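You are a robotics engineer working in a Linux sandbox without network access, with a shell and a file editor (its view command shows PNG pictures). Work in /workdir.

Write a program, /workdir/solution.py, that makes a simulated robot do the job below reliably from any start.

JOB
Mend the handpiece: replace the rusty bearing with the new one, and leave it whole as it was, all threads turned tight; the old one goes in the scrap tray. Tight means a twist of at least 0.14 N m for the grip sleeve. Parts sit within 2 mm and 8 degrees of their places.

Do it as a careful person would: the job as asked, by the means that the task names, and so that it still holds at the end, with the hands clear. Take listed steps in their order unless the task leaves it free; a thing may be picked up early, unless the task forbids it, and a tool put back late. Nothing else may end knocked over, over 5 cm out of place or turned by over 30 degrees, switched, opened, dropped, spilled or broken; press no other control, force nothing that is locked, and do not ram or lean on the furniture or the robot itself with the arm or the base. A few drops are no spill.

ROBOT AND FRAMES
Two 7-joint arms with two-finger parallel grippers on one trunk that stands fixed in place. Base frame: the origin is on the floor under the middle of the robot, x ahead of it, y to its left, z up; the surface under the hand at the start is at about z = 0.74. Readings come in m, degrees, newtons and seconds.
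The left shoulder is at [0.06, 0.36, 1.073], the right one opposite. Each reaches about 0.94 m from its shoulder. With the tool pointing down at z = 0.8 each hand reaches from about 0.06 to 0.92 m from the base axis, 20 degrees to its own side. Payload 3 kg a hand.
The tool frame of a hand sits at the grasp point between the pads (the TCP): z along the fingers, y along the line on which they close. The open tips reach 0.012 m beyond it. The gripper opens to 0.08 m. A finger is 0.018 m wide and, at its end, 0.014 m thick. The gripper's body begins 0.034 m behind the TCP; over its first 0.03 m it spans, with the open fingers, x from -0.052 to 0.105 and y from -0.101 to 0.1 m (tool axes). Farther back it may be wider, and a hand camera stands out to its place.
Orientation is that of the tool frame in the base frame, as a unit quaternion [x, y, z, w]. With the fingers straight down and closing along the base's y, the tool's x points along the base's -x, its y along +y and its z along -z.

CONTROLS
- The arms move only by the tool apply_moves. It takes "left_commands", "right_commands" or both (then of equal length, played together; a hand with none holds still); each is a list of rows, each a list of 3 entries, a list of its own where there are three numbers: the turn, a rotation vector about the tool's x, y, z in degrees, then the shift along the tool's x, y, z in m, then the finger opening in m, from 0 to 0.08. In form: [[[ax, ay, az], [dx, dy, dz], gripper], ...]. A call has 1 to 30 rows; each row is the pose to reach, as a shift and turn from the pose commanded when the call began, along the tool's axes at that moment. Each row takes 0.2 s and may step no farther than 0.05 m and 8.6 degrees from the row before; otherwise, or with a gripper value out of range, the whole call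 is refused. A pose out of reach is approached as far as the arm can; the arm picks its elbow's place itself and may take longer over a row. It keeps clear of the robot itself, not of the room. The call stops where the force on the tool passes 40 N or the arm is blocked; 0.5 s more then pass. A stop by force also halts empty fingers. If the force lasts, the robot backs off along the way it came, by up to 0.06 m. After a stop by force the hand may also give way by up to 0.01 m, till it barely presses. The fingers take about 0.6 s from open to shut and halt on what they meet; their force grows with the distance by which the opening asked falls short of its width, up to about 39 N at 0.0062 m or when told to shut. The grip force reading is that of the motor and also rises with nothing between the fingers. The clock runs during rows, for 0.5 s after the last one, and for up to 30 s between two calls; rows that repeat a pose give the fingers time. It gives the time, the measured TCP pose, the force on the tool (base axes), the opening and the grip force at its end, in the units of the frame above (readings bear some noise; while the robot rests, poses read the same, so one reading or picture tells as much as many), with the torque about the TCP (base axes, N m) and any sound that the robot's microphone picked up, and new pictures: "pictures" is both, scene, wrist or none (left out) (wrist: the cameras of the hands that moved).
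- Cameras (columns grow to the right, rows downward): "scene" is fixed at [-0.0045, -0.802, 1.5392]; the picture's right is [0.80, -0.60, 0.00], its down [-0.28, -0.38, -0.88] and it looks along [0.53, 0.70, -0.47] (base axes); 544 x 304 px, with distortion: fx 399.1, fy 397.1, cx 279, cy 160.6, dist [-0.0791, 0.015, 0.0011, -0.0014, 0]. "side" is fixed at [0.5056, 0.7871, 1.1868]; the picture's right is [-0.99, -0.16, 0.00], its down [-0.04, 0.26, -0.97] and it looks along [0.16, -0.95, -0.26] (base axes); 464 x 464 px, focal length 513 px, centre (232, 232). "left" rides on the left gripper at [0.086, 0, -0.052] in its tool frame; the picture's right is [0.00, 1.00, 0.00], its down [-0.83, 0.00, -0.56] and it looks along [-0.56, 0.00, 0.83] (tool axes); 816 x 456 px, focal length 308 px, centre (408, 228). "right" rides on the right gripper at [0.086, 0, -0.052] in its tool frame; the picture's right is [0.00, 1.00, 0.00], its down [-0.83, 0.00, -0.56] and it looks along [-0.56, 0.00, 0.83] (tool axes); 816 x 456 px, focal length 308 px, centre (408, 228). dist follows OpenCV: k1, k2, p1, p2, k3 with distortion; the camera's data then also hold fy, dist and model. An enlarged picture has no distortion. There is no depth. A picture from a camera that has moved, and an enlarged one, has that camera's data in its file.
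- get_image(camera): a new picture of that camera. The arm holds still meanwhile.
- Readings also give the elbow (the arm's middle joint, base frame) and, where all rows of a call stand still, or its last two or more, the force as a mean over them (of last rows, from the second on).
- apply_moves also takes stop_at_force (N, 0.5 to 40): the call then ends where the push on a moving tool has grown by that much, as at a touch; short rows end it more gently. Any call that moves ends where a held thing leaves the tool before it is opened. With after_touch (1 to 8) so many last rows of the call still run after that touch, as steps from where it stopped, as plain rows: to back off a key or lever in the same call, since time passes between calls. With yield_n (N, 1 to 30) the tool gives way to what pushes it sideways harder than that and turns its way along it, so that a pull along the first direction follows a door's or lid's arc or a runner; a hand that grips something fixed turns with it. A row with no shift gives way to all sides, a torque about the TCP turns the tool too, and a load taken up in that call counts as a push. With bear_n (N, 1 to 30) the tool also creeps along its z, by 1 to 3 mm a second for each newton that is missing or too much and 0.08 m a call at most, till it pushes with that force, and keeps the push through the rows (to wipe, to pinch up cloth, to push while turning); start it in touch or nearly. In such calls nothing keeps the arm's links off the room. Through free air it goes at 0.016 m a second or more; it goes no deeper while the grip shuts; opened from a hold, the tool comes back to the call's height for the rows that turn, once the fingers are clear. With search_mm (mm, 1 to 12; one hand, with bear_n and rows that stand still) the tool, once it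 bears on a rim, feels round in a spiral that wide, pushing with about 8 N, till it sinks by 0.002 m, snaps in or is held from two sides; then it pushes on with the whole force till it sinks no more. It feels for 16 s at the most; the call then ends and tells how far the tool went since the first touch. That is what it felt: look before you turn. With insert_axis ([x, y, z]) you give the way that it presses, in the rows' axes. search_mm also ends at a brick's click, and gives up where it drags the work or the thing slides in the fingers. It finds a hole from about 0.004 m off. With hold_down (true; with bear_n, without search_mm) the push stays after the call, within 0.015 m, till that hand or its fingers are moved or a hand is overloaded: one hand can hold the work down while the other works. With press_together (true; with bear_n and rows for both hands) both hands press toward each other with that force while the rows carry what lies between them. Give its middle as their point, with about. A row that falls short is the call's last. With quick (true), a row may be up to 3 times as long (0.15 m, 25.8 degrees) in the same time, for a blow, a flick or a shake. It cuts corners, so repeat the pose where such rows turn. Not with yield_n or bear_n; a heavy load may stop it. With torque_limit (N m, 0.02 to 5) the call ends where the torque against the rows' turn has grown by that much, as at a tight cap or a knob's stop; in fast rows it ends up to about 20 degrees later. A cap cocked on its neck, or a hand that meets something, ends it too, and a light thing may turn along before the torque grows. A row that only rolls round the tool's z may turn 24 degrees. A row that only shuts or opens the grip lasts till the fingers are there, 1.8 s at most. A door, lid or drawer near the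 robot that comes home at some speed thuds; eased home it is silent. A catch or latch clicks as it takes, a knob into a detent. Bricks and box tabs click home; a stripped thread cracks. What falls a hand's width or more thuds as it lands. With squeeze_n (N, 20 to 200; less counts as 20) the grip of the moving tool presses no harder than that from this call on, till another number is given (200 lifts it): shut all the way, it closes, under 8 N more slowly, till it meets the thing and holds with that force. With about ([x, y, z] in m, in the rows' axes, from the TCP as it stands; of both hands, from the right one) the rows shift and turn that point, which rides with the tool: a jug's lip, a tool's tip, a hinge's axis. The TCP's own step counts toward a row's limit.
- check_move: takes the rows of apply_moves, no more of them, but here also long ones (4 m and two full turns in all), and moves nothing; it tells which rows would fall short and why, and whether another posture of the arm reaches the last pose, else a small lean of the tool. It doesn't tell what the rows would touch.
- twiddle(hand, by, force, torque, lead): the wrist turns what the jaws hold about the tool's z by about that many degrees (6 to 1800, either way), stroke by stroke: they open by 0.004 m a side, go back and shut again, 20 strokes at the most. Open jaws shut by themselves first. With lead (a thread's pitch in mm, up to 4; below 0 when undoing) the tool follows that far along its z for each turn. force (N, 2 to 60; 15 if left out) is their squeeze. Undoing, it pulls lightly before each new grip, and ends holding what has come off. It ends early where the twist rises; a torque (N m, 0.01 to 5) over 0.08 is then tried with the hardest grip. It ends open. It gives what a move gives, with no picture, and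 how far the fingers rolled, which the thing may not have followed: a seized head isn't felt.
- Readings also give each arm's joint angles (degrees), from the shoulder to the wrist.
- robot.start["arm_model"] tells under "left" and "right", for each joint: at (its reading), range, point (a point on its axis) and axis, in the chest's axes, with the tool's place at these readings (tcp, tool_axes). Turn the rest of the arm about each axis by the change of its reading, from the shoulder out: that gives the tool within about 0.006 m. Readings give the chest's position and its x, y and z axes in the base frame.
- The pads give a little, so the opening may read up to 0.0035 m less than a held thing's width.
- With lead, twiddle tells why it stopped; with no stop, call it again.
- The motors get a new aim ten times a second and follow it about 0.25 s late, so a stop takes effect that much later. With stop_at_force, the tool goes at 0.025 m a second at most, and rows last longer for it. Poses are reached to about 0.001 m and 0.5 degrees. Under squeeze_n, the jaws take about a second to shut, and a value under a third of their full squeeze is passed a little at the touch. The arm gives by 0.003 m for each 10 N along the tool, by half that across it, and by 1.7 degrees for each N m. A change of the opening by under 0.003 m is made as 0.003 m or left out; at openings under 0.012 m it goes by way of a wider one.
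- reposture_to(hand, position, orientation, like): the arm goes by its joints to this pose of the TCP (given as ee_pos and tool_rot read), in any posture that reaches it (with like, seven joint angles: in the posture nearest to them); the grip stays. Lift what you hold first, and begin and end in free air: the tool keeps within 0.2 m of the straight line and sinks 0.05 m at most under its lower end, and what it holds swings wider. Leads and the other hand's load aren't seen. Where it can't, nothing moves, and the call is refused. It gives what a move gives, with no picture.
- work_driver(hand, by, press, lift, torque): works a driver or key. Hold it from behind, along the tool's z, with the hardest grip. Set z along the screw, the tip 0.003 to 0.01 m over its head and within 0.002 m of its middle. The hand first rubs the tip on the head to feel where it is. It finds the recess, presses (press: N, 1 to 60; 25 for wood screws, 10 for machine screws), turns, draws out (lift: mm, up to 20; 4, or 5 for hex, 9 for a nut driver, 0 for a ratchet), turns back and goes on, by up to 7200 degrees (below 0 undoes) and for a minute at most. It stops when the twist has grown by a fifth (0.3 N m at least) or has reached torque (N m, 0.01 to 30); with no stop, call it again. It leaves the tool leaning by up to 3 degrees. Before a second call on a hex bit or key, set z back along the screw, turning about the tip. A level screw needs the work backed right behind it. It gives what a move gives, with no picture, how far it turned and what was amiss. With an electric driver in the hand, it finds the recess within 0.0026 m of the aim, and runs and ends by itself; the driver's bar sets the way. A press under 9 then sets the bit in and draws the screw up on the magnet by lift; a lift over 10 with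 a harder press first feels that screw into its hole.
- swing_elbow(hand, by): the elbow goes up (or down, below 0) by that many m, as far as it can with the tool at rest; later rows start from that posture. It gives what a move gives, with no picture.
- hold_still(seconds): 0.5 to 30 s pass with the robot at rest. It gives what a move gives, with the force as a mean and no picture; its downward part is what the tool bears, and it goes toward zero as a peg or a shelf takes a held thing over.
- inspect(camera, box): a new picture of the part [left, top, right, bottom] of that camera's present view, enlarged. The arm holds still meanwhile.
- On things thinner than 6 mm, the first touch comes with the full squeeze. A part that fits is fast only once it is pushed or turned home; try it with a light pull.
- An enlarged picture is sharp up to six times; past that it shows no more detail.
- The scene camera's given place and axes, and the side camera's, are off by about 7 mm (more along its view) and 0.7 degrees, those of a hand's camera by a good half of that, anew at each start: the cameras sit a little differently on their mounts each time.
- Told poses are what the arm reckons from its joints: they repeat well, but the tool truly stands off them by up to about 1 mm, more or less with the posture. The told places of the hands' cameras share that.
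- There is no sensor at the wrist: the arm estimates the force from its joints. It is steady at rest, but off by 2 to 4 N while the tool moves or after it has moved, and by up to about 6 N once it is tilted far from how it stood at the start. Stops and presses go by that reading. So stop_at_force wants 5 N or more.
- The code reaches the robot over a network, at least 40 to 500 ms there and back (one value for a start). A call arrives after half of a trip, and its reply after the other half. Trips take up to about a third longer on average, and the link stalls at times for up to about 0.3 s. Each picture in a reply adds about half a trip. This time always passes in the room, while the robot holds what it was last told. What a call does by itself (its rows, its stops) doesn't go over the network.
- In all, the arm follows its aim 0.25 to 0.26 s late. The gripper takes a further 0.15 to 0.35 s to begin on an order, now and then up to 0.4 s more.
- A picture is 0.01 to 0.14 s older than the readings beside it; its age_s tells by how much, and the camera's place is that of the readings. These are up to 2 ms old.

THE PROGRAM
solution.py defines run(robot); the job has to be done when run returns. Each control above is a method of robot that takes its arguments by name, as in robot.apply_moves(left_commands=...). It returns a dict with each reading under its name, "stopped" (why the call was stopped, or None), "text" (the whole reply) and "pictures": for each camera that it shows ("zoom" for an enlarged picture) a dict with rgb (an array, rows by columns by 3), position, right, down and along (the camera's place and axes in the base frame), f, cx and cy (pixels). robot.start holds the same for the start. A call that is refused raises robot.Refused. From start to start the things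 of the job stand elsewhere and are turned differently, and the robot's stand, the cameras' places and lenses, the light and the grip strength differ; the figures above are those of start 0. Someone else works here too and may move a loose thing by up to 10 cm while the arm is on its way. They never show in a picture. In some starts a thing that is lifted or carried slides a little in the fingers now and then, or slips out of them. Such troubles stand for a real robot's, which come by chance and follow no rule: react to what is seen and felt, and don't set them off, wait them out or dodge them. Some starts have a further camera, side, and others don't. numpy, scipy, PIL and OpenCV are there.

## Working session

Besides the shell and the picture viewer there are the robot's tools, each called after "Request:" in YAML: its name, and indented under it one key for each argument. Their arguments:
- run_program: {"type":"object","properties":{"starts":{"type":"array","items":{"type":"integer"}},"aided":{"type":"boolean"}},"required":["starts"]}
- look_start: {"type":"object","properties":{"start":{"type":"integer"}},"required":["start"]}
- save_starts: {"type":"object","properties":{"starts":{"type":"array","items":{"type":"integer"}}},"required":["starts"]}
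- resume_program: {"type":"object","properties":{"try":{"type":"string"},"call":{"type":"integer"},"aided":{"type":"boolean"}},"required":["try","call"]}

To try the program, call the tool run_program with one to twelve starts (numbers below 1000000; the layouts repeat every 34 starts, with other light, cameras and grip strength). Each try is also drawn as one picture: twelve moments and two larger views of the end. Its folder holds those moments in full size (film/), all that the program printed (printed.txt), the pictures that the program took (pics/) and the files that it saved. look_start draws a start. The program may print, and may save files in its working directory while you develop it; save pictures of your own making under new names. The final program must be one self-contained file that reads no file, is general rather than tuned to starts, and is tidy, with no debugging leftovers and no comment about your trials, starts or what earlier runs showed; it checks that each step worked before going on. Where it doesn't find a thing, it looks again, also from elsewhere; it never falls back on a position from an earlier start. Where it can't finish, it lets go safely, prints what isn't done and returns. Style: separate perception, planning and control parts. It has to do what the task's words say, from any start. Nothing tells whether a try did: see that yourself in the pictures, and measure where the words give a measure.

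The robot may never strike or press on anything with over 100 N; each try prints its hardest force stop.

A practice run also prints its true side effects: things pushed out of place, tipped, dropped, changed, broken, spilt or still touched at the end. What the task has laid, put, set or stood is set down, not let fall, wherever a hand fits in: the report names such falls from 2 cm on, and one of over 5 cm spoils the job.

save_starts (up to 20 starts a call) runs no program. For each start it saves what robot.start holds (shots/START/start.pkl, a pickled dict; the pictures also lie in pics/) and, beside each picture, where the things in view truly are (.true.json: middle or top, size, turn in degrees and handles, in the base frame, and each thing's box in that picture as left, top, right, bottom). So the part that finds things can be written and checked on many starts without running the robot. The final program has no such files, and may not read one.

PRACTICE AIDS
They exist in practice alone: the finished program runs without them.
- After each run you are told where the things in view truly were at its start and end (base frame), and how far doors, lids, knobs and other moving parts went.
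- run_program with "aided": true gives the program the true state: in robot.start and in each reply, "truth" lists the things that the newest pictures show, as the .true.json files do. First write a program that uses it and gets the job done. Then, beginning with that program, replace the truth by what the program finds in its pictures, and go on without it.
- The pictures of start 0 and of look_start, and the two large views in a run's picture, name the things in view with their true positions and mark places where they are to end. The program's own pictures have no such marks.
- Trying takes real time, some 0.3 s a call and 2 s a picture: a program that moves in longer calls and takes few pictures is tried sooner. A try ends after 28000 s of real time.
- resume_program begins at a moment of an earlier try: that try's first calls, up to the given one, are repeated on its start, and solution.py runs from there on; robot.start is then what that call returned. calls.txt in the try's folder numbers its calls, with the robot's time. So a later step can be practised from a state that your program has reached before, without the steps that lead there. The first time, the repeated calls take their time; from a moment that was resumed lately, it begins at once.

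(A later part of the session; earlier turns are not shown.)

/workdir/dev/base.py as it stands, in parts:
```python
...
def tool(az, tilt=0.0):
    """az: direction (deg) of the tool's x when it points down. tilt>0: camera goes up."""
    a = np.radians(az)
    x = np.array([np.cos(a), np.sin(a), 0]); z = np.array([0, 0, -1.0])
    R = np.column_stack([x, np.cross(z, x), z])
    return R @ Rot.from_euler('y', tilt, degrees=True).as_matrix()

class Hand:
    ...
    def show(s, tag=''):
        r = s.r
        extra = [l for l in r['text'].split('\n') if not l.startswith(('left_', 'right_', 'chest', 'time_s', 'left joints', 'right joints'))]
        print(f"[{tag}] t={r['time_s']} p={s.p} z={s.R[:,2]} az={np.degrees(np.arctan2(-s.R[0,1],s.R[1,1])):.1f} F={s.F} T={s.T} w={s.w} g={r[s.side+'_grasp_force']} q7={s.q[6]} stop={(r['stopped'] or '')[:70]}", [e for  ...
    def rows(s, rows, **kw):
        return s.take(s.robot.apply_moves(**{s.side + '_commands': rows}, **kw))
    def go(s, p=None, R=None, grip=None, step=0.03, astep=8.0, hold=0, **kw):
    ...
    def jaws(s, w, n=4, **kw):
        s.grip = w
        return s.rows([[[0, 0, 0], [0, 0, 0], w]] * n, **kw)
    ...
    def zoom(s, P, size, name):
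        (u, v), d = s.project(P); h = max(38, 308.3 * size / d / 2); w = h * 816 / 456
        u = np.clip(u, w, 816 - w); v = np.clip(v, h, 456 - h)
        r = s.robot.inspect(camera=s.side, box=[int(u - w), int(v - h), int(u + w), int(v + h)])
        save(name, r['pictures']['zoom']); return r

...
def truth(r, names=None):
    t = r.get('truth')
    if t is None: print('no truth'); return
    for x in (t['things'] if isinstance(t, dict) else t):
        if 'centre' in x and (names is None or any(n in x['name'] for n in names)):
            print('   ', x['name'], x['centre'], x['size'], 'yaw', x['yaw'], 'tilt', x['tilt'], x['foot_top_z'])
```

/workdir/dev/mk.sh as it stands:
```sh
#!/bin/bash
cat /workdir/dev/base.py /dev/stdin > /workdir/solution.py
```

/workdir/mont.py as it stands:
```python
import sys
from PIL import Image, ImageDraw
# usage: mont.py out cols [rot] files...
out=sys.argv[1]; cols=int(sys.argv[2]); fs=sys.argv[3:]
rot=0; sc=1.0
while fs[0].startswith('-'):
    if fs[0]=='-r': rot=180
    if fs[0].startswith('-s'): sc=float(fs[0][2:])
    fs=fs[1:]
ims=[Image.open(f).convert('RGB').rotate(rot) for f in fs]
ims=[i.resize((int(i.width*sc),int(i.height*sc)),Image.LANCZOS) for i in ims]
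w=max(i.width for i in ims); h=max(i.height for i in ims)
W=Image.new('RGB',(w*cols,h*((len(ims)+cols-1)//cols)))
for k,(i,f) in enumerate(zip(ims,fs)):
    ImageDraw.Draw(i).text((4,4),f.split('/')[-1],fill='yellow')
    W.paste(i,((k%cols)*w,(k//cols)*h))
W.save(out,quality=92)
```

```bash
cd /workdir; cat >> dev/base.py <<'E'

def ring_tcp(c, zb, az, t, ahead=0.001, clear=0.0008):
    R = tool(az, t); a = np.radians(az)
    corner = np.array([c[0] - ahead * np.cos(a), c[1] - ahead * np.sin(a), zb + clear])
    return corner - R @ np.array([-0.009, 0, 0.012]), R
E
dev/mk.sh <<'E'
def run(robot):
    L, Rr = Hand(robot, 'left'), Hand(robot, 'right')
    H = np.array([0.69, 0.07, 0.0])
    L.grip = 0.026
    for k, (name, zb) in enumerate([('red', 0.855), ('spring', 0.845), ('spacer', 0.833), ('rusty', 0.826)]):
        p, R = ring_tcp(H, zb, -20, 30)
        L.go([p[0], p[1], 0.92], R, grip=0.026)
        L.go(p, R, step=0.01, stop_at_force=8); L.show(name)
        L.go(p, R)
        L.jaws(0.0, 6, squeeze_n=20); L.show('shut')
        if k in (0, 3): L.zoom(H + [0, 0, zb + 0.004], 0.03, f'g{k}a')
        L.go(p + [0, 0, 0.003], R, step=0.001, hold=2); L.show('pull')
        L.go([p[0], p[1], 0.905], R, step=0.005); L.show('up')
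        r = L.zoom(H + [0, 0, 0.888], 0.03, f'g{k}b'); truth(r, [name])
        Q = np.array([0.60, 0.13 - 0.045 * k, 0]) if k < 3 else np.array([0.715, -0.128, 0])
        p, R = ring_tcp(Q, 0.74 if k < 3 else 0.744, -20, 30)
        L.go([p[0], p[1], 0.91], R); L.go(p + [0, 0, 0.008], R)
        L.go(p - [0, 0, 0.004], R, step=0.002, stop_at_force=6); L.show('down')
        L.jaws(0.026); L.go(L.p + [0, 0, 0.015], R)
        r = L.zoom(Q + [0, 0, 0.745], 0.03, f'g{k}c'); truth(r, [name])
        L.go([p[0], p[1], 0.92], R)
E
```

```text
(no output)
```

Request:
resume_program:
  try: "010_start0"
  call: 142
  aided: true

```text
start 0: the program ran to its end; ended at 380 s after 58 calls; force stops 6, the hardest at 65 N; side effects: hp front on the floor; picture: runs/013_start0/film.png
truly, at the start (base frame, m): bearing middle [0.598, -0.032, 0.743], turned -76.0 degrees; grip sleeve middle [0.69, 0.07, 0.842], turned -90.0 degrees; nose cone middle [0.69, 0.07, 0.877], turned -90.0 degrees; grinding bur middle [0.69, 0.07, 0.892], turned -90.0 degrees; scrap tray top [0.715, -0.128, 0.744], turned 78.0 degrees; scrap tray middle [0.715, -0.128, 0.751], turned 78.0 degrees
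truly, at the end (base frame, m): bearing middle [0.598, -0.032, 0.743], turned -76.0 degrees; brass spacer middle [0.6, 0.039, 0.746], turned -88.0 degrees; preload spring middle [0.6, 0.039, 0.757], turned -87.0 degrees; red bearing middle [0.061, 0.332, 0.003], turned -126.0 degrees; grip sleeve middle [0.599, 0.27, 0.767], turned -68.0 degrees; nose cone middle [0.6, 0.2, 0.753], turned -90.0 degrees; grinding bur middle [0.771, 0.269, 0.769], turned -92.0 degrees; rusty bearing middle [0.69, 0.07, 0.83], turned -88.0 degrees; scrap tray top [0.715, -0.128, 0.744], turned 78.0 degrees; scrap tray middle [0.715, -0.128, 0.751], turned 78.0 degrees; leaflet middle [0.937, 0.03, 0.873], turned -98.0 degrees; bur block middle [0.77, 0.27, 0.75], turned -90.0 degrees
tilt 0 [0.845, 0.855]
[spacer] t=340.1 p=[0.6913 0.07   0.8487] z=[ 0.4708 -0.1675 -0.8662] az=160.0 F=[ 0.6 -2.2 -0.7] T=[0.21 0.39 0.12] w=0.0256 g=0.1 q7=-167.6 stop= ['stops so far: 4, the hardest at 65 N']
[shut] t=343.9 p=[0.6912 0.0699 0.8488] z=[ 0.4708 -0.1675 -0.8662] az=160.0 F=[ 0.2 -2.  -0.5] T=[0.23 0.41 0.1 ] w=0.0111 g=18.6 q7=-167.6 stop= ['stops so far: 4, the hardest at 65 N']
[pull] t=345.6 p=[0.6907 0.07   0.8515] z=[ 0.4708 -0.1675 -0.8662] az=160.0 F=[ 0.5 -1.6 -0.6] T=[ 0.12  0.37 -0.01] w=0.0111 g=19.1 q7=-167.6 stop= ['stops so far: 4, the hardest at 65 N']
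[up] t=348.5 p=[0.6902 0.0695 0.9054] z=[ 0.4704 -0.1787 -0.8642] az=160.0 F=[0.5 0.  1. ] T=[-0.07  0.37 -0.26] w=0.0108 g=18.3 q7=-167.7 stop= ['heard: thud', 'stops so far: 4, the hardest at 65 N']
    brass spacer [0.689, 0.07, 0.888] [0.012, 0.012, 0.012] yaw -88.0 tilt 2 [0.882, 0.894]
[down] t=353.5 p=[0.6007 0.0391 0.7628] z=[ 0.4704 -0.1694 -0.866 ] az=160.0 F=[ 0.4  1.1 -0.9] T=[-0.07  0.35 -0.08] w=0.0108 g=17.9 q7=-152.0 stop=stopped in row 4 (left hand): the force on the tool changed by as much ['stops so far: 4, the hardest at 65 N']
    brass spacer [0.6, 0.039, 0.746] [0.012, 0.012, 0.012] yaw -88.0 tilt 0 [0.74, 0.752]
[rusty] t=363.6 p=[0.6907 0.0697 0.8415] z=[ 0.4721 -0.1697 -0.8651] az=160.0 F=[0.2 0.3 2. ] T=[ 0.07  0.51 -0.13] w=0.0258 g=0.1 q7=-164.0 stop= ['stops so far: 4, the hardest at 65 N']
[shut] t=367.2 p=[0.6908 0.0695 0.8417] z=[ 0.4693 -0.1751 -0.8655] az=159.9 F=[ 0.2 -0.2  1.5] T=[ 0.05  0.39 -0.06] w=0.0152 g=18.6 q7=-164.3 stop= ['stops so far: 4, the hardest at 65 N']
[pull] t=369.4 p=[0.6908 0.0695 0.8418] z=[ 0.4693 -0.1751 -0.8655] az=159.9 F=[-1.4 -0.4 -7. ] T=[ 0.05  0.38 -0.07] w=0.0152 g=19.5 q7=-164.2 stop= ['stops so far: 4, the hardest at 65 N']
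[up] t=371.2 p=[0.6914 0.0693 0.8603] z=[ 0.4666 -0.1701 -0.868 ] az=160.1 F=[ 1.9 -1.8 -1. ] T=[0.17 0.39 0.03] w=0.0059 g=19.0 q7=-164.1 stop=stopped in row 4 (left hand): the held thing left the tool; the comman ['stops so far: 4, the hardest at 65 N']
    rusty bearing [0.69, 0.07, 0.83] [0.017, 0.017, 0.007] yaw -88.0 tilt 1 [0.826, 0.834]
[down] t=375.0 p=[0.6946 0.0683 0.8605] z=[ 0.4644 -0.1493 -0.873 ] az=162.2 F=[1.3 0.2 0.4] T=[ 0.    0.57 -0.03] w=0.0059 g=19.6 q7=-160.9 stop=stopped in row 3 (left hand): the force on the tool changed by as much ['stops so far: 6, the hardest at 65 N']
    rusty bearing [0.69, 0.07, 0.83] [0.017, 0.017, 0.007] yaw -88.0 tilt 1 [0.826, 0.834]
```

```bash
cd /workdir; R=runs/013_start0; head -14 $R/printed.txt | cut -c1-200; tail -1 $R/calls.txt; python3 mont.py v/a.jpg 3 -r -s0.75 $R/g{0a,0b,0c,1b,1c,2b,2c,3a,3b,3c}.png
```

```text
[red] t=299.1 p=[0.6913 0.0693 0.8708] z=[ 0.4654 -0.1755 -0.8675] az=159.7 F=[-2.4 -1.1 -2.5] T=[ 0.08 -0.1  -0.03] w=0.0264 g=0.0 q7=-174.0 stop= []
[shut] t=302.6 p=[0.6905 0.0699 0.8706] z=[ 0.471  -0.1671 -0.8661] az=160.1 F=[-1.1 -0.5 -1.6] T=[ 0.11  0.18 -0.17] w=0.0132 g=19.0 q7=-173.3 stop= []
[pull] t=304.8 p=[0.6906 0.0699 0.8707] z=[ 0.4673 -0.1664 -0.8683] az=160.1 F=[-3.5  0.8 -7.9] T=[ 0.12  0.2  -0.19] w=0.0132 g=19.2 q7=-173.3 stop= []
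[up] t=306.4 p=[0.6909 0.0695 0.8879] z=[ 0.4695 -0.1746 -0.8655] az=160.0 F=[ 0.4  0.5 -0.8] T=[ 0.22  0.3  -0.12] w=0.0056 g=20.7 q7=-173.3 stop=stopped in row 3 (left hand): the held thing left the
    red bearing [0.69, 0.07, 0.858] [0.015, 0.015, 0.006] yaw -88.0 tilt 1 [0.855, 0.861]
[down] t=310.5 p=[0.6798 0.074  0.8843] z=[ 0.5189 -0.2128 -0.828 ] az=159.1 F=[ 0.6 -1.6 -0.7] T=[ 0.13  0.17 -0.03] w=0.0056 g=20.3 q7=-172.9 stop=stopped in row 4 (left hand): the force on the tool
    red bearing [0.69, 0.07, 0.858] [0.015, 0.015, 0.006] yaw -88.0 tilt 1 [0.855, 0.861]
[spring] t=319.6 p=[0.6917 0.0691 0.8604] z=[ 0.4732 -0.1733 -0.8637] az=160.1 F=[-0.4 -2.3 -0.7] T=[0.25 0.24 0.04] w=0.0256 g=0.0 q7=-170.1 stop= ['stops so far: 2, the hardest at 50 N']
[shut] t=323.2 p=[0.6907 0.0697 0.8606] z=[ 0.4667 -0.1687 -0.8682] az=160.0 F=[ 0.3 -1.3 -1. ] T=[ 0.25  0.27 -0.03] w=0.0134 g=18.0 q7=-170.1 stop= ['stops so far: 2, the hardest at 50 N']
[pull] t=325.2 p=[0.6907 0.0697 0.8606] z=[ 0.4713 -0.1735 -0.8647] az=159.9 F=[ -1.2  -1.4 -10. ] T=[0.31 0.26 0.01] w=0.0134 g=17.3 q7=-170.1 stop= ['stops so far: 2, the hardest at 50 N']
[up] t=326.8 p=[0.6911 0.0699 0.8911] z=[ 0.4786 -0.1742 -0.8606] az=160.1 F=[ 0.5 -1.   1.2] T=[ 0.11  0.4  -0.02] w=0.0089 g=0.1 q7=-169.7 stop=stopped in row 6 (left hand): the held thing left the 
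    preload spring [0.69, 0.07, 0.85] [0.012, 0.012, 0.01] yaw -90.0 tilt 0 [0.845, 0.855]
[down] t=330.8 p=[0.6828 0.0726 0.8834] z=[ 0.5259 -0.1995 -0.8268] az=159.9 F=[-0.9 -1.9  2.6] T=[ 0.14  0.26 -0.12] w=0.0056 g=19.9 q7=-167.2 stop=stopped in row 4 (left hand): the force on the tool
    preload spring [0.69, 0.07, 0.85] [0.012, 0.012, 0.01] yaw -90.0 tilt 0 [0.845, 0.855]
200 380.1 s apply_moves
```

View /workdir/v/a.jpg

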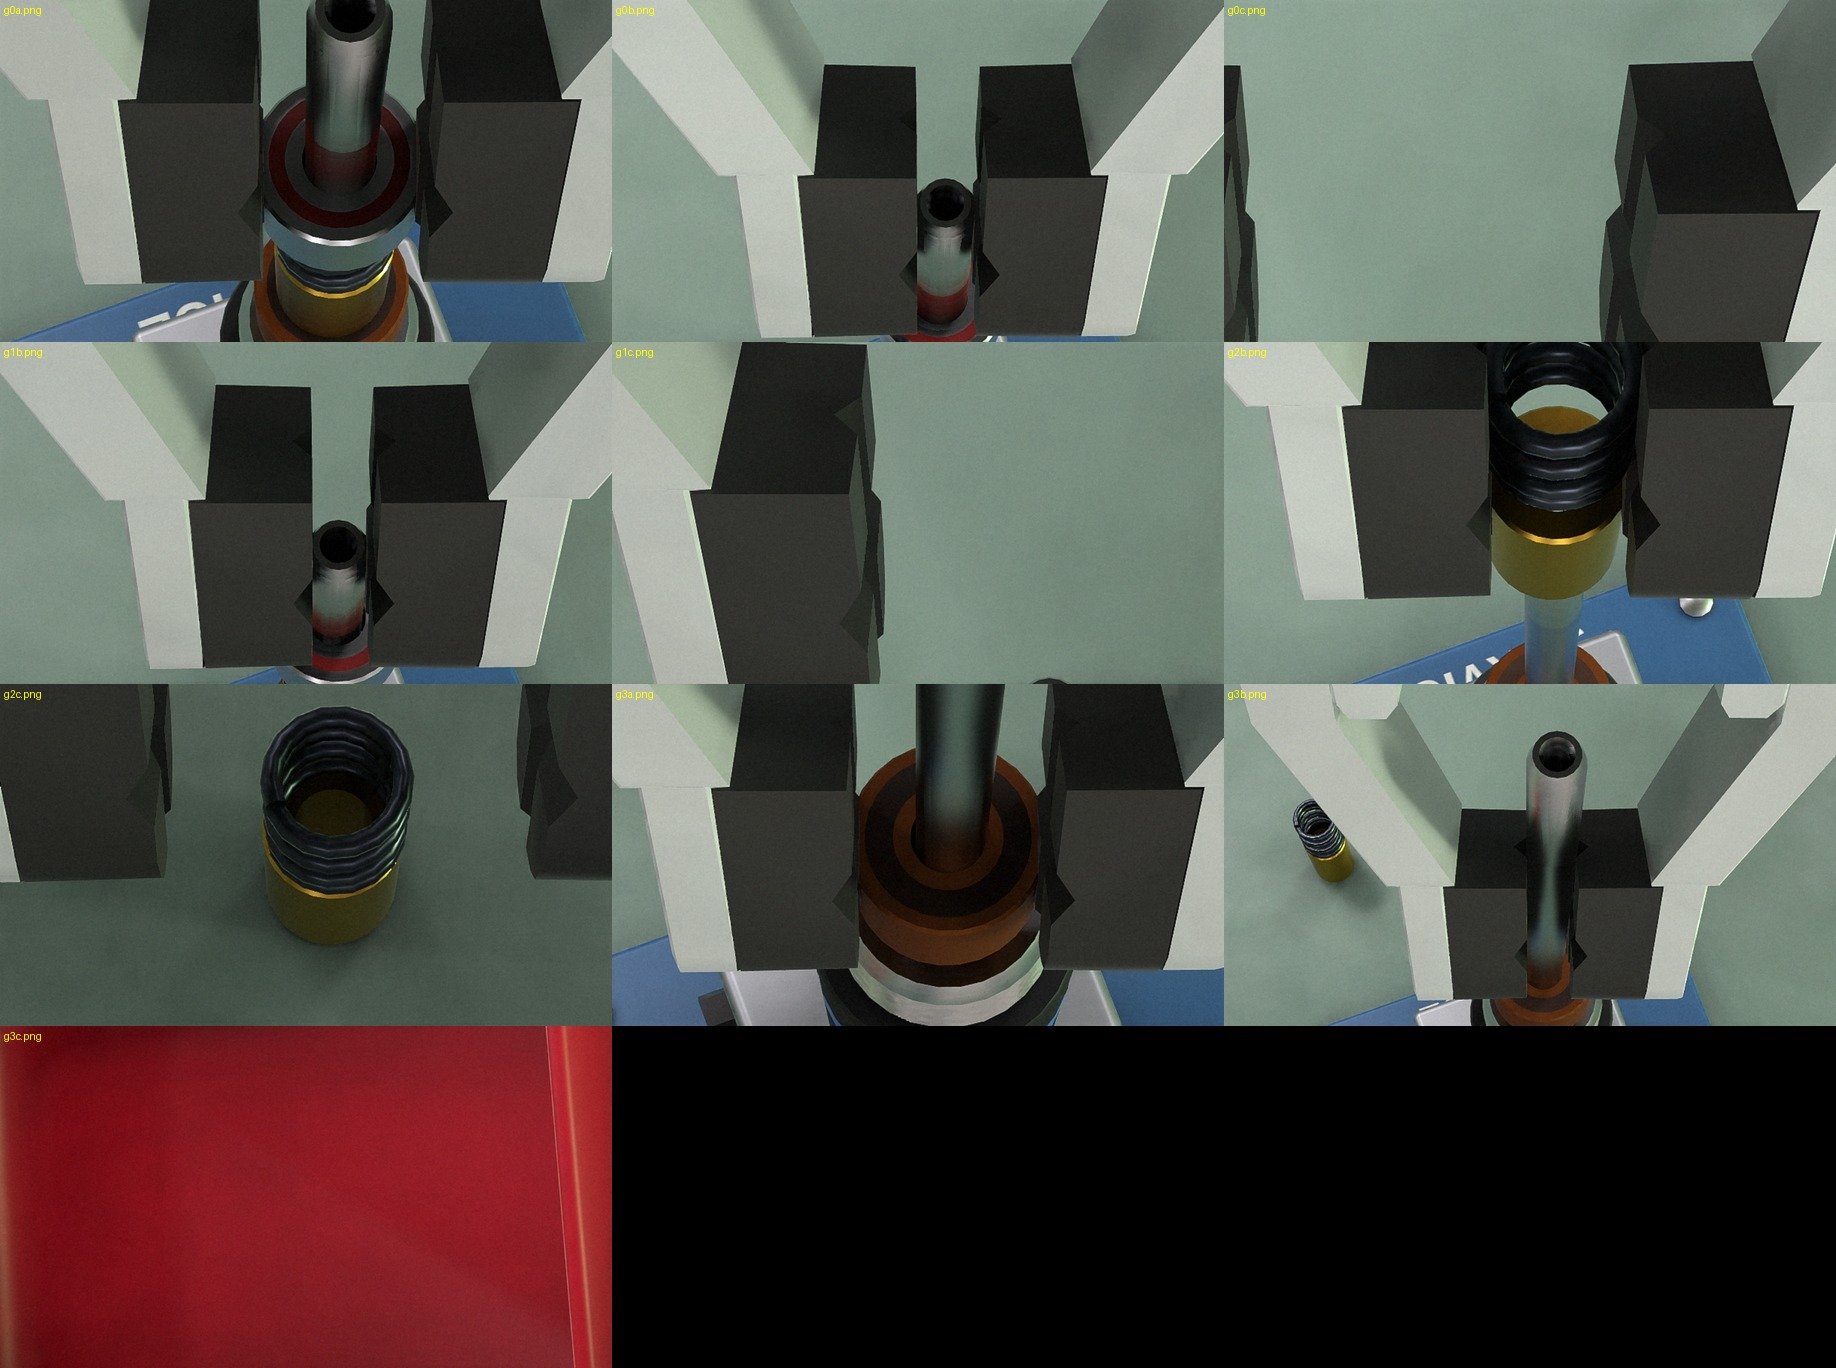

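```bash
cd /workdir; sed -i "s/'left joints', 'right joints'))/'left joints', 'right joints', 'stops so far'))/" dev/base.py
dev/mk.sh <<'E'
def run(robot):
    L, Rr = Hand(robot, 'left'), Hand(robot, 'right')
    H = np.array([0.69, 0.07, 0.0])
    L.grip = 0.026
    def trial(name, p, R, sq):
        L.go([p[0], p[1], 0.92], R, grip=0.026)
        L.go(p, R, step=0.01, stop_at_force=8)
        L.go(p, R); F0 = L.F.copy()
        L.jaws(0.0, 6, squeeze_n=sq); print(name, 'shut', L.w, L.F - F0, L.p - p); F0 = L.F.copy(); z0 = L.p[2]
        for i in range(4):
            L.rows([[[0, 0, 0], list(L.R.T @ np.array([0, 0, 0.0015])), 0]] * 3)
            print('   dz %.1f' % ((L.p[2] - z0) * 1000), L.F - F0, L.w, [l for l in L.r['text'].split('\n') if 'heard' in l])
        r = L.zoom(L.p, 0.03, name); truth(r, ['red', 'rusty', 'spring'])
        L.rows([[[0, 0, 0], list(L.R.T @ np.array([0, 0, -0.005])), 0]] * 3)
        L.jaws(0.026); L.go([p[0], p[1], 0.92], R)
    trial('v20', H + [0, 0, 0.855 + 0.0125], tool(-20), 20)
    trial('v40', H + [0, 0, 0.855 + 0.0125], tool(-20), 40)
    trial('t20', *ring_tcp(H, 0.855, -20, 30), 20)
    trial('t20low', *ring_tcp(H, 0.851, -20, 30), 20)
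E
```

```text
(no output)
```

Request:
resume_program:
  try: "010_start0"
  call: 142
  aided: true

```text
start 0: the program ran to its end; ended at 367 s after 48 calls; force stops 0; side effects: none; picture: runs/014_start0/film.png
truly, at the start (base frame, m): bearing middle [0.598, -0.032, 0.743], turned -76.0 degrees; grip sleeve middle [0.69, 0.07, 0.842], turned -90.0 degrees; nose cone middle [0.69, 0.07, 0.877], turned -90.0 degrees; grinding bur middle [0.69, 0.07, 0.892], turned -90.0 degrees; scrap tray top [0.715, -0.128, 0.744], turned 78.0 degrees; scrap tray middle [0.715, -0.128, 0.751], turned 78.0 degrees
truly, at the end (base frame, m): bearing middle [0.598, -0.032, 0.743], turned -76.0 degrees; brass spacer middle [0.69, 0.07, 0.839], turned -90.0 degrees; preload spring middle [0.69, 0.07, 0.85], turned -90.0 degrees; red bearing middle [0.69, 0.07, 0.858], turned -87.0 degrees; grip sleeve middle [0.599, 0.27, 0.767], turned -68.0 degrees; nose cone middle [0.6, 0.2, 0.753], turned -90.0 degrees; grinding bur middle [0.771, 0.269, 0.769], turned -92.0 degrees; rusty bearing middle [0.69, 0.07, 0.829], turned -90.0 degrees; scrap tray top [0.715, -0.128, 0.744], turned 78.0 degrees; scrap tray middle [0.715, -0.128, 0.751], turned 78.0 degrees; leaflet middle [0.937, 0.03, 0.873], turned -98.0 degrees; bur block middle [0.77, 0.27, 0.75], turned -90.0 degrees
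v20 shut 0.0133 [-0.1 -0.1 -0.1] [ 0.0001 -0.0005  0.0002]
   dz 0.0 [ 0.2 -0.2 -2.7] 0.0133 []
   dz 0.0 [-0.5 -2.4 -6.9] 0.0133 []
   dz 0.0 [ 0.3 -2.8 -8.7] 0.0133 []
   dz 1.3 [ -0.4  -1.8 -10.6] 0.0133 []
    preload spring [0.69, 0.07, 0.85] [0.012, 0.012, 0.01] yaw -90.0 tilt 0 [0.845, 0.855]
    red bearing [0.69, 0.07, 0.858] [0.015, 0.015, 0.006] yaw -90.0 tilt 0 [0.855, 0.861]
    rusty bearing [0.69, 0.07, 0.829] [0.017, 0.017, 0.007] yaw -90.0 tilt 0 [0.826, 0.833]
v40 shut 0.0129 [-0.2 -1.3 -0.2] [-0.0001  0.0003  0.0007]
   dz 0.0 [ 0.3  0.5 -2.4] 0.0129 []
   dz 0.0 [ 0.8  0.5 -7.9] 0.0129 []
   dz 0.0 [  0.4   0.5 -11.2] 0.0129 []
   dz 0.0 [  0.6   0.3 -16.7] 0.0129 []
    preload spring [0.69, 0.07, 0.85] [0.012, 0.012, 0.01] yaw -90.0 tilt 0 [0.845, 0.855]
    red bearing [0.69, 0.07, 0.858] [0.015, 0.015, 0.006] yaw -89.0 tilt 0 [0.855, 0.861]
    rusty bearing [0.69, 0.07, 0.829] [0.017, 0.017, 0.007] yaw -90.0 tilt 0 [0.826, 0.833]
t20 shut 0.0132 [ 0.4 -0.8 -0.1] [-0.0004 -0.0002  0.0001]
   dz 0.0 [-0.5  0.1 -5.3] 0.0132 []
   dz 0.0 [-1.7  0.4 -9. ] 0.0132 []
   dz 1.7 [-1.6  0.  -8.6] 0.0131 []
   dz 8.8 [-1.2  2.6 -2.2] 0.0058 []
    preload spring [0.69, 0.07, 0.85] [0.012, 0.012, 0.01] yaw -90.0 tilt 0 [0.845, 0.855]
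    red bearing [0.69, 0.07, 0.858] [0.015, 0.015, 0.006] yaw -88.0 tilt 0 [0.855, 0.861]
    rusty bearing [0.69, 0.07, 0.829] [0.017, 0.017, 0.007] yaw -90.0 tilt 0 [0.826, 0.833]
t20low shut 0.0134 [ 0.6  0.6 -0.7] [-0.0003 -0.0002  0.0002]
   dz 0.0 [-0.3  0.  -2.8] 0.0134 []
   dz 0.0 [-1.5  0.3 -9. ] 0.0134 []
   dz 0.0 [ -2.7   0.7 -12.7] 0.0134 []
   dz 4.4 [-0.9 -1.  -7.2] 0.0131 []
    preload spring [0.69, 0.07, 0.85] [0.012, 0.012, 0.01] yaw -90.0 tilt 0 [0.845, 0.855]
    red bearing [0.69, 0.07, 0.858] [0.015, 0.015, 0.006] yaw -87.0 tilt 0 [0.855, 0.861]
    rusty bearing [0.69, 0.07, 0.829] [0.017, 0.017, 0.007] yaw -90.0 tilt 0 [0.826, 0.833]
```

```bash
cd /workdir; cat > last.sh <<'E'
#!/bin/bash
R=$(ls -d /workdir/runs/* | tail -1); echo $R; cat $R/printed.txt | cut -c1-${1:-220}
E
chmod +x last.sh; ./last.sh | head -12
```

```text
/workdir/runs/014_start0
v20 shut 0.0133 [-0.1 -0.1 -0.1] [ 0.0001 -0.0005  0.0002]
   dz 0.0 [ 0.2 -0.2 -2.7] 0.0133 []
   dz 0.0 [-0.5 -2.4 -6.9] 0.0133 []
   dz 0.0 [ 0.3 -2.8 -8.7] 0.0133 []
   dz 1.3 [ -0.4  -1.8 -10.6] 0.0133 []
    preload spring [0.69, 0.07, 0.85] [0.012, 0.012, 0.01] yaw -90.0 tilt 0 [0.845, 0.855]
    red bearing [0.69, 0.07, 0.858] [0.015, 0.015, 0.006] yaw -90.0 tilt 0 [0.855, 0.861]
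    rusty bearing [0.69, 0.07, 0.829] [0.017, 0.017, 0.007] yaw -90.0 tilt 0 [0.826, 0.833]
v40 shut 0.0129 [-0.2 -1.3 -0.2] [-0.0001  0.0003  0.0007]
   dz 0.0 [ 0.3  0.5 -2.4] 0.0129 []
   dz 0.0 [ 0.8  0.5 -7.9] 0.0129 []
```

```bash
cd /workdir; grep -n -o "^\[[a-z]*\] t=[0-9.]*\|heard: [a-z, ]*" runs/013_start0/printed.txt | tr '\n' ' '; echo; python3 mont.py v/a.jpg 2 -r -s0.8 runs/014_start0/{v40,t20low}.png
dev/mk.sh <<'E'
def run(robot):
    L, Rr = Hand(robot, 'left'), Hand(robot, 'right')
    H = np.array([0.69, 0.07, 0.0])
    L.grip = 0.026
    def trial(name, p, R, sq, n=10):
        L.go([p[0], p[1], 0.92], R, grip=0.026)
        L.go(p, R, step=0.01, stop_at_force=8)
        L.go(p, R); F0 = L.F.copy()
        L.jaws(0.0, 6, squeeze_n=sq); print(name, 'shut', L.w, L.F - F0, L.p - p, L.r['left_grasp_force']); F0 = L.F.copy(); z0 = L.p[2]
        for i in range(n):
            L.rows([[[0, 0, 0], list(L.R.T @ np.array([0, 0, 0.001])), 0]] * 2)
            print('   dz %.1f' % ((L.p[2] - z0) * 1000), L.F - F0, L.w, [l for l in L.r['text'].split('\n') if 'heard' in l])
            if L.p[2] - z0 > 0.003: break
        r = L.zoom(L.p, 0.03, name); truth(r, ['red', 'rusty', 'spring', 'spacer'])
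    trial('v200', H + [0, 0, 0.855 + 0.0095], tool(-20), 200, 14)
E
```

```text
1:[red] t=299.1 2:[shut] t=302.6 3:[pull] t=304.8 4:[up] t=306.4 6:[down] t=310.5 8:[spring] t=319.6 9:[shut] t=323.2 10:[pull] t=325.2 11:[up] t=326.8 13:[down] t=330.8 15:[spacer] t=340.1 16:[shut] t=343.9 17:[pull] t=345.6 18:[up] t=348.5 18:heard: thud 20:[down] t=353.5 22:[rusty] t=363.6 23:[shut] t=367.2 24:[pull] t=369.4 25:[up] t=371.2 27:[down] t=375.0 
```

Request:
resume_program:
  try: "010_start0"
  call: 142
  aided: true

```text
start 0: the program ran to its end; ended at 314 s after 14 calls; force stops 0; side effects: hp front is still touched; picture: runs/015_start0/film.png
truly, at the start (base frame, m): bearing middle [0.598, -0.032, 0.743], turned -76.0 degrees; grip sleeve middle [0.69, 0.07, 0.842], turned -90.0 degrees; nose cone middle [0.69, 0.07, 0.877], turned -90.0 degrees; grinding bur middle [0.69, 0.07, 0.892], turned -90.0 degrees; scrap tray top [0.715, -0.128, 0.744], turned 78.0 degrees; scrap tray middle [0.715, -0.128, 0.751], turned 78.0 degrees
truly, at the end (base frame, m): bearing middle [0.598, -0.032, 0.743], turned -76.0 degrees; brass spacer middle [0.69, 0.07, 0.839], turned -90.0 degrees; preload spring middle [0.69, 0.07, 0.85], turned -90.0 degrees; red bearing middle [0.69, 0.07, 0.862], turned -89.0 degrees; grip sleeve middle [0.599, 0.27, 0.767], turned -68.0 degrees; nose cone middle [0.6, 0.2, 0.753], turned -90.0 degrees; grinding bur middle [0.771, 0.269, 0.769], turned -92.0 degrees; rusty bearing middle [0.69, 0.07, 0.829], turned -90.0 degrees; scrap tray top [0.715, -0.128, 0.744], turned 78.0 degrees; scrap tray middle [0.715, -0.128, 0.751], turned 78.0 degrees; bur block middle [0.77, 0.27, 0.75], turned -90.0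 degrees; leaflet middle [0.937, 0.03, 0.873], turned -98.0 degrees
v200 shut 0.0132 [ 0.1 -0.5  0.2] [ 0.0001 -0.0004  0.0003] 38.6
   dz 0.0 [ 0.6  0.1 -2.3] 0.0132 []
   dz 0.0 [ 0.6  0.1 -5.9] 0.0132 []
   dz 0.0 [ 0.5  0.  -9. ] 0.0132 []
   dz 0.0 [  0.5  -0.1 -11.9] 0.0132 []
   dz 0.3 [  0.2   0.1 -14.1] 0.0132 []
   dz 0.6 [ -0.2   0.1 -14.7] 0.0132 []
   dz 2.3 [ -0.6  -0.2 -16.8] 0.0132 []
   dz 2.6 [ -0.5  -0.3 -17.3] 0.0132 []
   dz 4.1 [ -0.4  -0.4 -17.7] 0.0132 []
    brass spacer [0.69, 0.07, 0.839] [0.012, 0.012, 0.012] yaw -90.0 tilt 0 [0.833, 0.845]
    preload spring [0.69, 0.07, 0.85] [0.012, 0.012, 0.01] yaw -90.0 tilt 0 [0.845, 0.855]
    red bearing [0.69, 0.07, 0.862] [0.015, 0.015, 0.006] yaw -89.0 tilt 0 [0.859, 0.865]
    rusty bearing [0.69, 0.07, 0.829] [0.017, 0.017, 0.007] yaw -90.0 tilt 0 [0.826, 0.833]
```

```bash
cd /workdir; tail -2 runs/015_start0/calls.txt; cat >> dev/base.py <<'E'

def heard(r): return [l[7:] for l in r['text'].split('\n') if 'heard' in l]
def profile(L, d, n, until=None):
    F0 = L.F.copy(); z0 = L.p[2]; o = []
    for i in range(n):
        L.rows([[[0, 0, 0], list(L.R.T @ np.array([0, 0, d])), L.grip]] * 2)
        o.append('%.1f:%.0f,%.0f,%.1f%s' % ((L.p[2] - z0) * 1000, L.F[0], L.F[1], L.F[2], ''.join(heard(L.r))))
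        if L.r['stopped'] or (until and until(L)): break
    print('  ', ' | '.join(o), L.w, L.r['stopped'])
    return not L.r['stopped']
E
dev/mk.sh <<'E'
def run(robot):
    L, Rr = Hand(robot, 'left'), Hand(robot, 'right')
    H = np.array([0.69, 0.07, 0.0])
    L.grip = 0.0
    profile(L, 0.0015, 10, lambda L: L.p[2] > 0.88)
    def putdown(Q, zb, t, name):
        p, R = ring_tcp(Q, zb, -20, t)
        L.go([p[0], p[1], 0.91], R); L.go(p + [0, 0, 0.008], R)
        L.go(p - [0, 0, 0.006], R, step=0.002, stop_at_force=6); L.show('down')
        L.jaws(0.026); L.go(L.p + [0, 0, 0.015], R)
        r = L.zoom(Q + [0, 0, 0.745], 0.03, name); truth(r, [name])
        L.go([p[0], p[1], 0.92], R)
    L.go(H + [0, 0, 0.905], step=0.005); L.show('up')
    p = np.array([0.6, 0.13, 0]); L.go(p + [0, 0, 0.91]); L.go(p + [0, 0, 0.76]); L.go(p + [0, 0, 0.745], step=0.002, stop_at_force=6); L.show('down')
    L.jaws(0.026); L.go(p + [0, 0, 0.92])
    for k, (name, zb) in enumerate([('spring', 0.845), ('spacer', 0.833), ('rusty', 0.826)]):
        p, R = ring_tcp(H, zb, -20, 30, clear=0.0012 if k < 2 else -0.001)
        L.go([p[0], p[1], 0.92], R, grip=0.026)
        L.go(p, R, step=0.01, stop_at_force=8)
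        L.go(p, R)
        L.jaws(0.0, 6, squeeze_n=200); L.show(name)
        if not profile(L, 0.0015, 4 if k < 2 else 20, lambda L: L.p[2] > p[2] + 0.014): return
        L.go([p[0], p[1], 0.905], R, step=0.005); L.show('up')
        if L.r['stopped']: return
        r = L.zoom(H + [0, 0, 0.888], 0.03, f'g{k}b'); truth(r, [name])
        putdown(np.array([0.60, 0.08 - 0.045 * k, 0]) if k < 2 else np.array([0.715, -0.128, 0]), 0.74 if k < 2 else 0.744, 30, name)
    L.go(H + [0, 0, 0.93]); Rr.zoom(H + [0, 0, 0.85], 0.08, 'bare'); Rr.zoom(H + [0, 0, 0.83], 0.03, 'bare2')
E
```

```text
155 313.7 s apply_moves
156 314.0 s inspect
```

Request:
resume_program:
  try: "015_start0"
  call: 155
  aided: true

```text
start 0: the program ran to its end; ended at 427 s after 78 calls; force stops 1, the hardest at 57 N; side effects: hp worn was dropped, not set down; picture: runs/016_start0/film.png
truly, at the start (base frame, m): bearing middle [0.598, -0.032, 0.743], turned -76.0 degrees; grip sleeve middle [0.69, 0.07, 0.842], turned -90.0 degrees; nose cone middle [0.69, 0.07, 0.877], turned -90.0 degrees; grinding bur middle [0.69, 0.07, 0.892], turned -90.0 degrees; scrap tray top [0.715, -0.128, 0.744], turned 78.0 degrees; scrap tray middle [0.715, -0.128, 0.751], turned 78.0 degrees
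truly, at the end (base frame, m): bearing middle [0.598, -0.032, 0.743], turned -76.0 degrees; brass spacer middle [0.6, 0.035, 0.746], turned -90.0 degrees; preload spring middle [0.6, 0.08, 0.745], turned -89.0 degrees; red bearing middle [0.601, 0.13, 0.743], turned -88.0 degrees; grip sleeve middle [0.599, 0.27, 0.767], turned -68.0 degrees; nose cone middle [0.6, 0.2, 0.753], turned -90.0 degrees; grinding bur middle [0.771, 0.269, 0.769], turned -92.0 degrees; rusty bearing middle [0.717, -0.13, 0.752], turned -152.0 degrees; scrap tray top [0.715, -0.128, 0.744], turned 78.0 degrees; scrap tray middle [0.715, -0.128, 0.751], turned 78.0 degrees; leaflet middle [0.937, 0.03, 0.873], turned -98.0 degrees; bur block middle [0.77, 0.27, 0.75], turned -90.0 degrees
11] z=[ 0.4695 -0.1657 -0.8673] az=160.4 F=[ 2.1 -0.6 -0.9] T=[ 0.2   0.57 -0.02] w=0.0104 g=38.9 q7=-172.9 stop= []
   1.5:2,-1,-0.9 | 2.7:1,-1,-1.1 | 4.3:1,-1,-0.8 | 5.9:2,-1,-0.9 0.0104 None
[up] t=348.8 p=[0.6907 0.0698 0.9049] z=[ 0.4685 -0.1696 -0.867 ] az=159.9 F=[ 1.1 -0.9  0.5] T=[ 0.    0.29 -0.16] w=0.0104 g=39.0 q7=-172.9 stop= []
    preload spring [0.69, 0.07, 0.894] [0.012, 0.012, 0.01] yaw -90.0 tilt 0 [0.889, 0.899]
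[down] t=354.7 p=[0.6008 0.08   0.7563] z=[ 0.4692 -0.1662 -0.8673] az=160.3 F=[ 0.3  0.4 -0.7] T=[ 0.01  0.36 -0.04] w=0.0104 g=38.6 q7=-160.5 stop=stopped in row 7 (left hand): the force on the tool changed by as much []
    preload spring [0.6, 0.08, 0.745] [0.012, 0.012, 0.01] yaw -89.0 tilt 0 [0.74, 0.75]
[spacer] t=368.2 p=[0.6908 0.0698 0.8496] z=[ 0.4726 -0.1688 -0.865 ] az=160.2 F=[1.8 0.1 0.7] T=[0.   0.48 0.02] w=0.0104 g=39.2 q7=-166.6 stop= []
   0.9:1,0,1.3 | 3.0:1,0,1.2 | 4.3:1,-0,1.3 | 5.9:0,0,0.8 0.0104 None
[up] t=375.3 p=[0.6906 0.0695 0.9048] z=[ 0.4653 -0.1769 -0.8673] az=159.8 F=[ 2.1 -1.4 -1.1] T=[ 0.22  0.4  -0.15] w=0.0104 g=39.0 q7=-170.9 stop= []
    brass spacer [0.69, 0.07, 0.894] [0.012, 0.012, 0.012] yaw -90.0 tilt 0 [0.888, 0.9]
[down] t=381.0 p=[0.6009 0.0348 0.7565] z=[ 0.4685 -0.1696 -0.867 ] az=159.9 F=[-2.  -0.7 -0.6] T=[ 0.02  0.21 -0.05] w=0.0104 g=39.0 q7=-151.1 stop=stopped in row 7 (left hand): the force on the tool changed by as much []
    brass spacer [0.6, 0.035, 0.746] [0.012, 0.012, 0.012] yaw -90.0 tilt 0 [0.74, 0.752]
[rusty] t=395.6 p=[0.6906 0.0698 0.8395] z=[ 0.4674 -0.1753 -0.8665] az=159.8 F=[-1.2 -1.4 -0.9] T=[ 0.15  0.49 -0.09] w=0.0149 g=38.5 q7=-163.7 stop= []
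   0.0:1,-2,-4.0 | 0.1:0,-2,-9.5 | 0.1:-2,-1,-14.1 | 1.0:-1,-1,-15.8 | 2.8:-2,-2,-17.0 | 4.0:-2,-1,-16.2 | 5.5:-2,-1,-16.1 | 6.7:-2,-1,-17.1 | 8.0:-3,-1,-17.1 | 9.4:-3,-2,-17.0 | 11.0:-2,-2,-16.5 | 12.3:-2,-2,-16.9 | 13.8:-2,-2,-16.9 | 15.5:-3,-0,-17.1 0.0149 None
[up] t=414.6 p=[0.6897 0.0697 0.909 ] z=[ 0.4721 -0.1721 -0.8646] az=160.3 F=[ 1.5 -0.8 -0.8] T=[0.14 0.37 0.02] w=0.0149 g=39.0 q7=-166.5 stop= []
    rusty bearing [0.689, 0.07, 0.898] [0.017, 0.017, 0.007] yaw -88.0 tilt 0 [0.895, 0.902]
[down] t=420.1 p=[ 0.7198 -0.1204  0.8809] z=[ 0.4545 -0.2333 -0.8597] az=158.9 F=[1.9 1.8 0.7] T=[-0.19  0.57 -0.21] w=0.0149 g=39.9 q7=-156.0 stop=stopped in row 6 (left hand): the force on the tool changed by as much []
    rusty bearing [0.717, -0.13, 0.752] [0.017, 0.017, 0.007] yaw -152.0 tilt 90 [0.741, 0.763]
```

```bash
cd /workdir; ./last.sh 500 | head -8
```

```text
/workdir/runs/016_start0
   1.3:-1,0,-18.0 | 2.6:-1,1,-18.5 | 4.1:-0,2,-18.3 | 5.6:-1,1,-18.3 | 7.4:-1,0,-18.8 | 8.7:-1,0,-18.1 | 10.1:-1,1,-18.1 | 11.7:-2,1,-17.4 0.0132 None
[up] t=325.0 p=[0.6899 0.07   0.9091] z=[-0.007  -0.0049 -1.    ] az=160.0 F=[ 1.2 -1.4  0.9] T=[ 0.19  0.21 -0.06] w=0.0132 g=39.0 q7=-177.2 stop= []
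[down] t=330.6 p=[0.6004 0.1297 0.7522] z=[-0.0066 -0.0029 -1.    ] az=160.0 F=[ 0.3 -1.8 -1.1] T=[ 0.2   0.07 -0.09] w=0.0132 g=39.2 q7=-180.5 stop=stopped in row 7 (left hand): the force on the tool changed by as much []
[spring] t=342.2 p=[0.6906 0.0697 0.8611] z=[ 0.4695 -0.1657 -0.8673] az=160.4 F=[ 2.1 -0.6 -0.9] T=[ 0.2   0.57 -0.02] w=0.0104 g=38.9 q7=-172.9 stop= []
   1.5:2,-1,-0.9 | 2.7:1,-1,-1.1 | 4.3:1,-1,-0.8 | 5.9:2,-1,-0.9 0.0104 None
[up] t=348.8 p=[0.6907 0.0698 0.9049] z=[ 0.4685 -0.1696 -0.867 ] az=159.9 F=[ 1.1 -0.9  0.5] T=[ 0.    0.29 -0.16] w=0.0104 g=39.0 q7=-172.9 stop= []
    preload spring [0.69, 0.07, 0.894] [0.012, 0.012, 0.01] yaw -90.0 tilt 0 [0.889, 0.899]
```

```bash
cd /workdir; R=runs/016_start0; tail -16 $R/calls.txt | tr '\n' ';'; python3 mont.py v/a.jpg 2 -r -s0.8 $R/{bare,bare2,g0b,g2b}.png
```

```text
218 407.7 s apply_moves;219 408.8 s apply_moves;220 409.9 s apply_moves;221 411.0 s apply_moves;222 414.6 s apply_moves;223 414.8 s inspect;224 417.1 s apply_moves;225 418.2 s apply_moves;226 420.1 s apply_moves;227 422.1 s apply_moves;228 422.9 s apply_moves;229 423.1 s inspect;230 424.3 s apply_moves;231 426.4 s apply_moves;232 426.6 s inspect;233 426.9 s inspect;
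```

View /workdir/v/a.jpg

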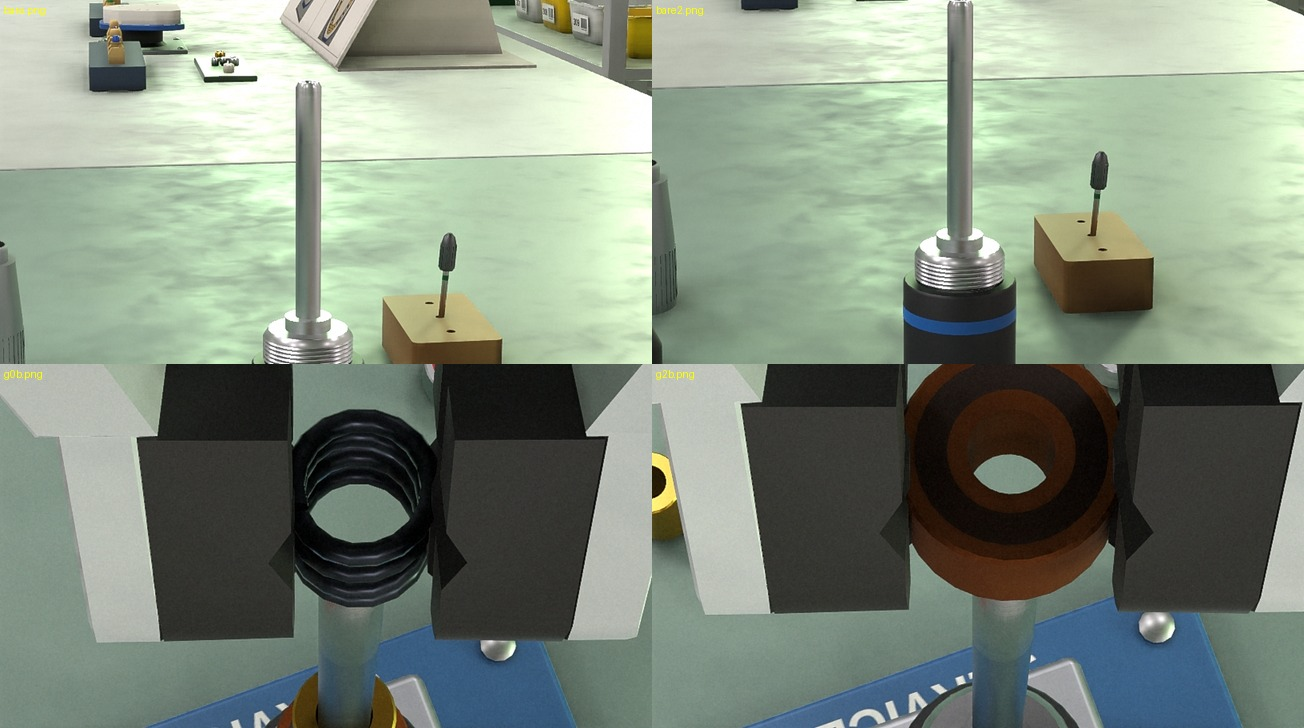

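```bash
cd /workdir; cat >> dev/base.py <<'E'

def fine(L, p, R, tol=0.00025, n=12):
    L.go(p, R)
    for i in range(n):
        e = np.array(p) - L.p
        if np.linalg.norm(e[:2]) < tol and abs(e[2]) < 0.0006: break
        d = L.R.T @ e * 0.6; rv = Rot.from_matrix(L.R.T @ R).as_rotvec(degrees=True) * 0.5
        w = L.R.T @ np.array([0, 0, 0.003])
        L.rows([[list(rv), list(d + w), L.grip]] + [[list(rv), list(d), L.grip]] * 2)
    return i
E
dev/mk.sh <<'E'
def run(robot):
    L, Rr = Hand(robot, 'left'), Hand(robot, 'right')
    H = np.array([0.69, 0.07, 0.0])
    L.grip = 0.0
    R = tool(-20, 30); P = np.array([0.6906, 0.0698, 0.9025])
    for off in ([0, 0], [0.5, 0], [1.0, 0], [-0.5, 0], [-1.0, 0], [0, 0.5], [0, 1.0], [0, -0.5], [0, -1.0]):
        p = P + [off[0] / 1000, off[1] / 1000, 0]
        n = fine(L, p, R); a = (L.p - P) * 1000
        L.go(p - [0, 0, 0.012], R, step=0.001, stop_at_force=6)
        print(off, n, a, '->', (L.p - P) * 1000, L.F, bool(L.r['stopped']), heard(L.r))
        L.go(P + [0, 0, 0.002], R, step=0.003)
    fine(L, P, R)
    profile(L, -0.002, 36, lambda L: L.F[2] > 26)
    r = L.zoom(L.p, 0.03, 'x'); truth(r, ['rusty'])
E
```

```text
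(no output)
```

Request:
resume_program:
  try: "016_start0"
  call: 223
  aided: true

```text
start 0: the program ran to its end; ended at 600 s after 159 calls; force stops 140, the hardest at 68 N; side effects: none; picture: runs/017_start0/film.png
truly, at the start (base frame, m): bearing middle [0.598, -0.032, 0.743], turned -76.0 degrees; grip sleeve middle [0.69, 0.07, 0.842], turned -90.0 degrees; nose cone middle [0.69, 0.07, 0.877], turned -90.0 degrees; grinding bur middle [0.69, 0.07, 0.892], turned -90.0 degrees; scrap tray top [0.715, -0.128, 0.744], turned 78.0 degrees; scrap tray middle [0.715, -0.128, 0.751], turned 78.0 degrees
truly, at the end (base frame, m): bearing middle [0.598, -0.032, 0.743], turned -76.0 degrees; brass spacer middle [0.604, 0.036, 0.746], turned -97.0 degrees; preload spring middle [0.6, 0.08, 0.745], turned -89.0 degrees; red bearing middle [0.601, 0.13, 0.743], turned -88.0 degrees; grip sleeve middle [0.599, 0.27, 0.767], turned -68.0 degrees; nose cone middle [0.6, 0.2, 0.753], turned -90.0 degrees; grinding bur middle [0.771, 0.269, 0.769], turned -92.0 degrees; rusty bearing middle [0.69, 0.07, 0.83], turned -90.0 degrees; scrap tray top [0.715, -0.128, 0.744], turned 78.0 degrees; scrap tray middle [0.715, -0.128, 0.751], turned 78.0 degrees; bur block middle [0.77, 0.27, 0.75], turned -90.0 degrees; leaflet middle [0.937, 0.03, 0.873], turned -98.0 degrees
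[0, 0] 11 [ -1.3   0.2 -51.7] -> [ -1.3   0.2 -51.7] [-0.4  1.3 -4.6] True []
[0.5, 0] 11 [ -1.7   0.4 -51.1] -> [ -1.8   0.4 -51.1] [ 2.1 -0.5 -5.3] True []
[1.0, 0] 11 [ -2.1   0.5 -49.4] -> [ -2.1   0.5 -49.3] [ 3.1  1.6 -3.3] True []
[-0.5, 0] 11 [ -2.5   0.8 -48.2] -> [ -2.5   0.8 -48.2] [-1.3  2.3 -4.1] True []
[-1.0, 0] 11 [ -2.8   0.9 -47.9] -> [ -2.8   0.9 -47.8] [ 1.2  1.6 -5.1] True []
[0, 0.5] 11 [ -3.    0.8 -47. ] -> [ -3.    0.8 -47. ] [-0.3  1.2 -5.6] True []
[0, 1.0] 11 [ -3.2   1.  -45.9] -> [ -3.2   1.  -45.8] [ 2.7 -1.5 -3.8] True []
[0, -0.5] 11 [ -3.4   0.8 -44.2] -> [ -3.4   0.8 -44.2] [-0.7  0.3 -3.9] True []
[0, -1.0] 11 [ -3.8   0.9 -43.3] -> [ -3.8   0.9 -43.3] [-0.6  1.2 -6.8] True []
   0.0:4,0,-2.4 | 0.0:3,2,1.8 | 0.0:3,2,4.9 | 0.0:3,3,6.8 | -0.1:0,4,12.0 | -0.1:0,5,15.6 | -0.2:-0,5,19.2 | -0.2:-2,6,22.7 | -0.3:-3,6,25.9 | -0.3:-4,7,28.1 0.0059 None
    rusty bearing [0.69, 0.07, 0.83] [0.017, 0.017, 0.007] yaw -90.0 tilt 0 [0.826, 0.833]
```

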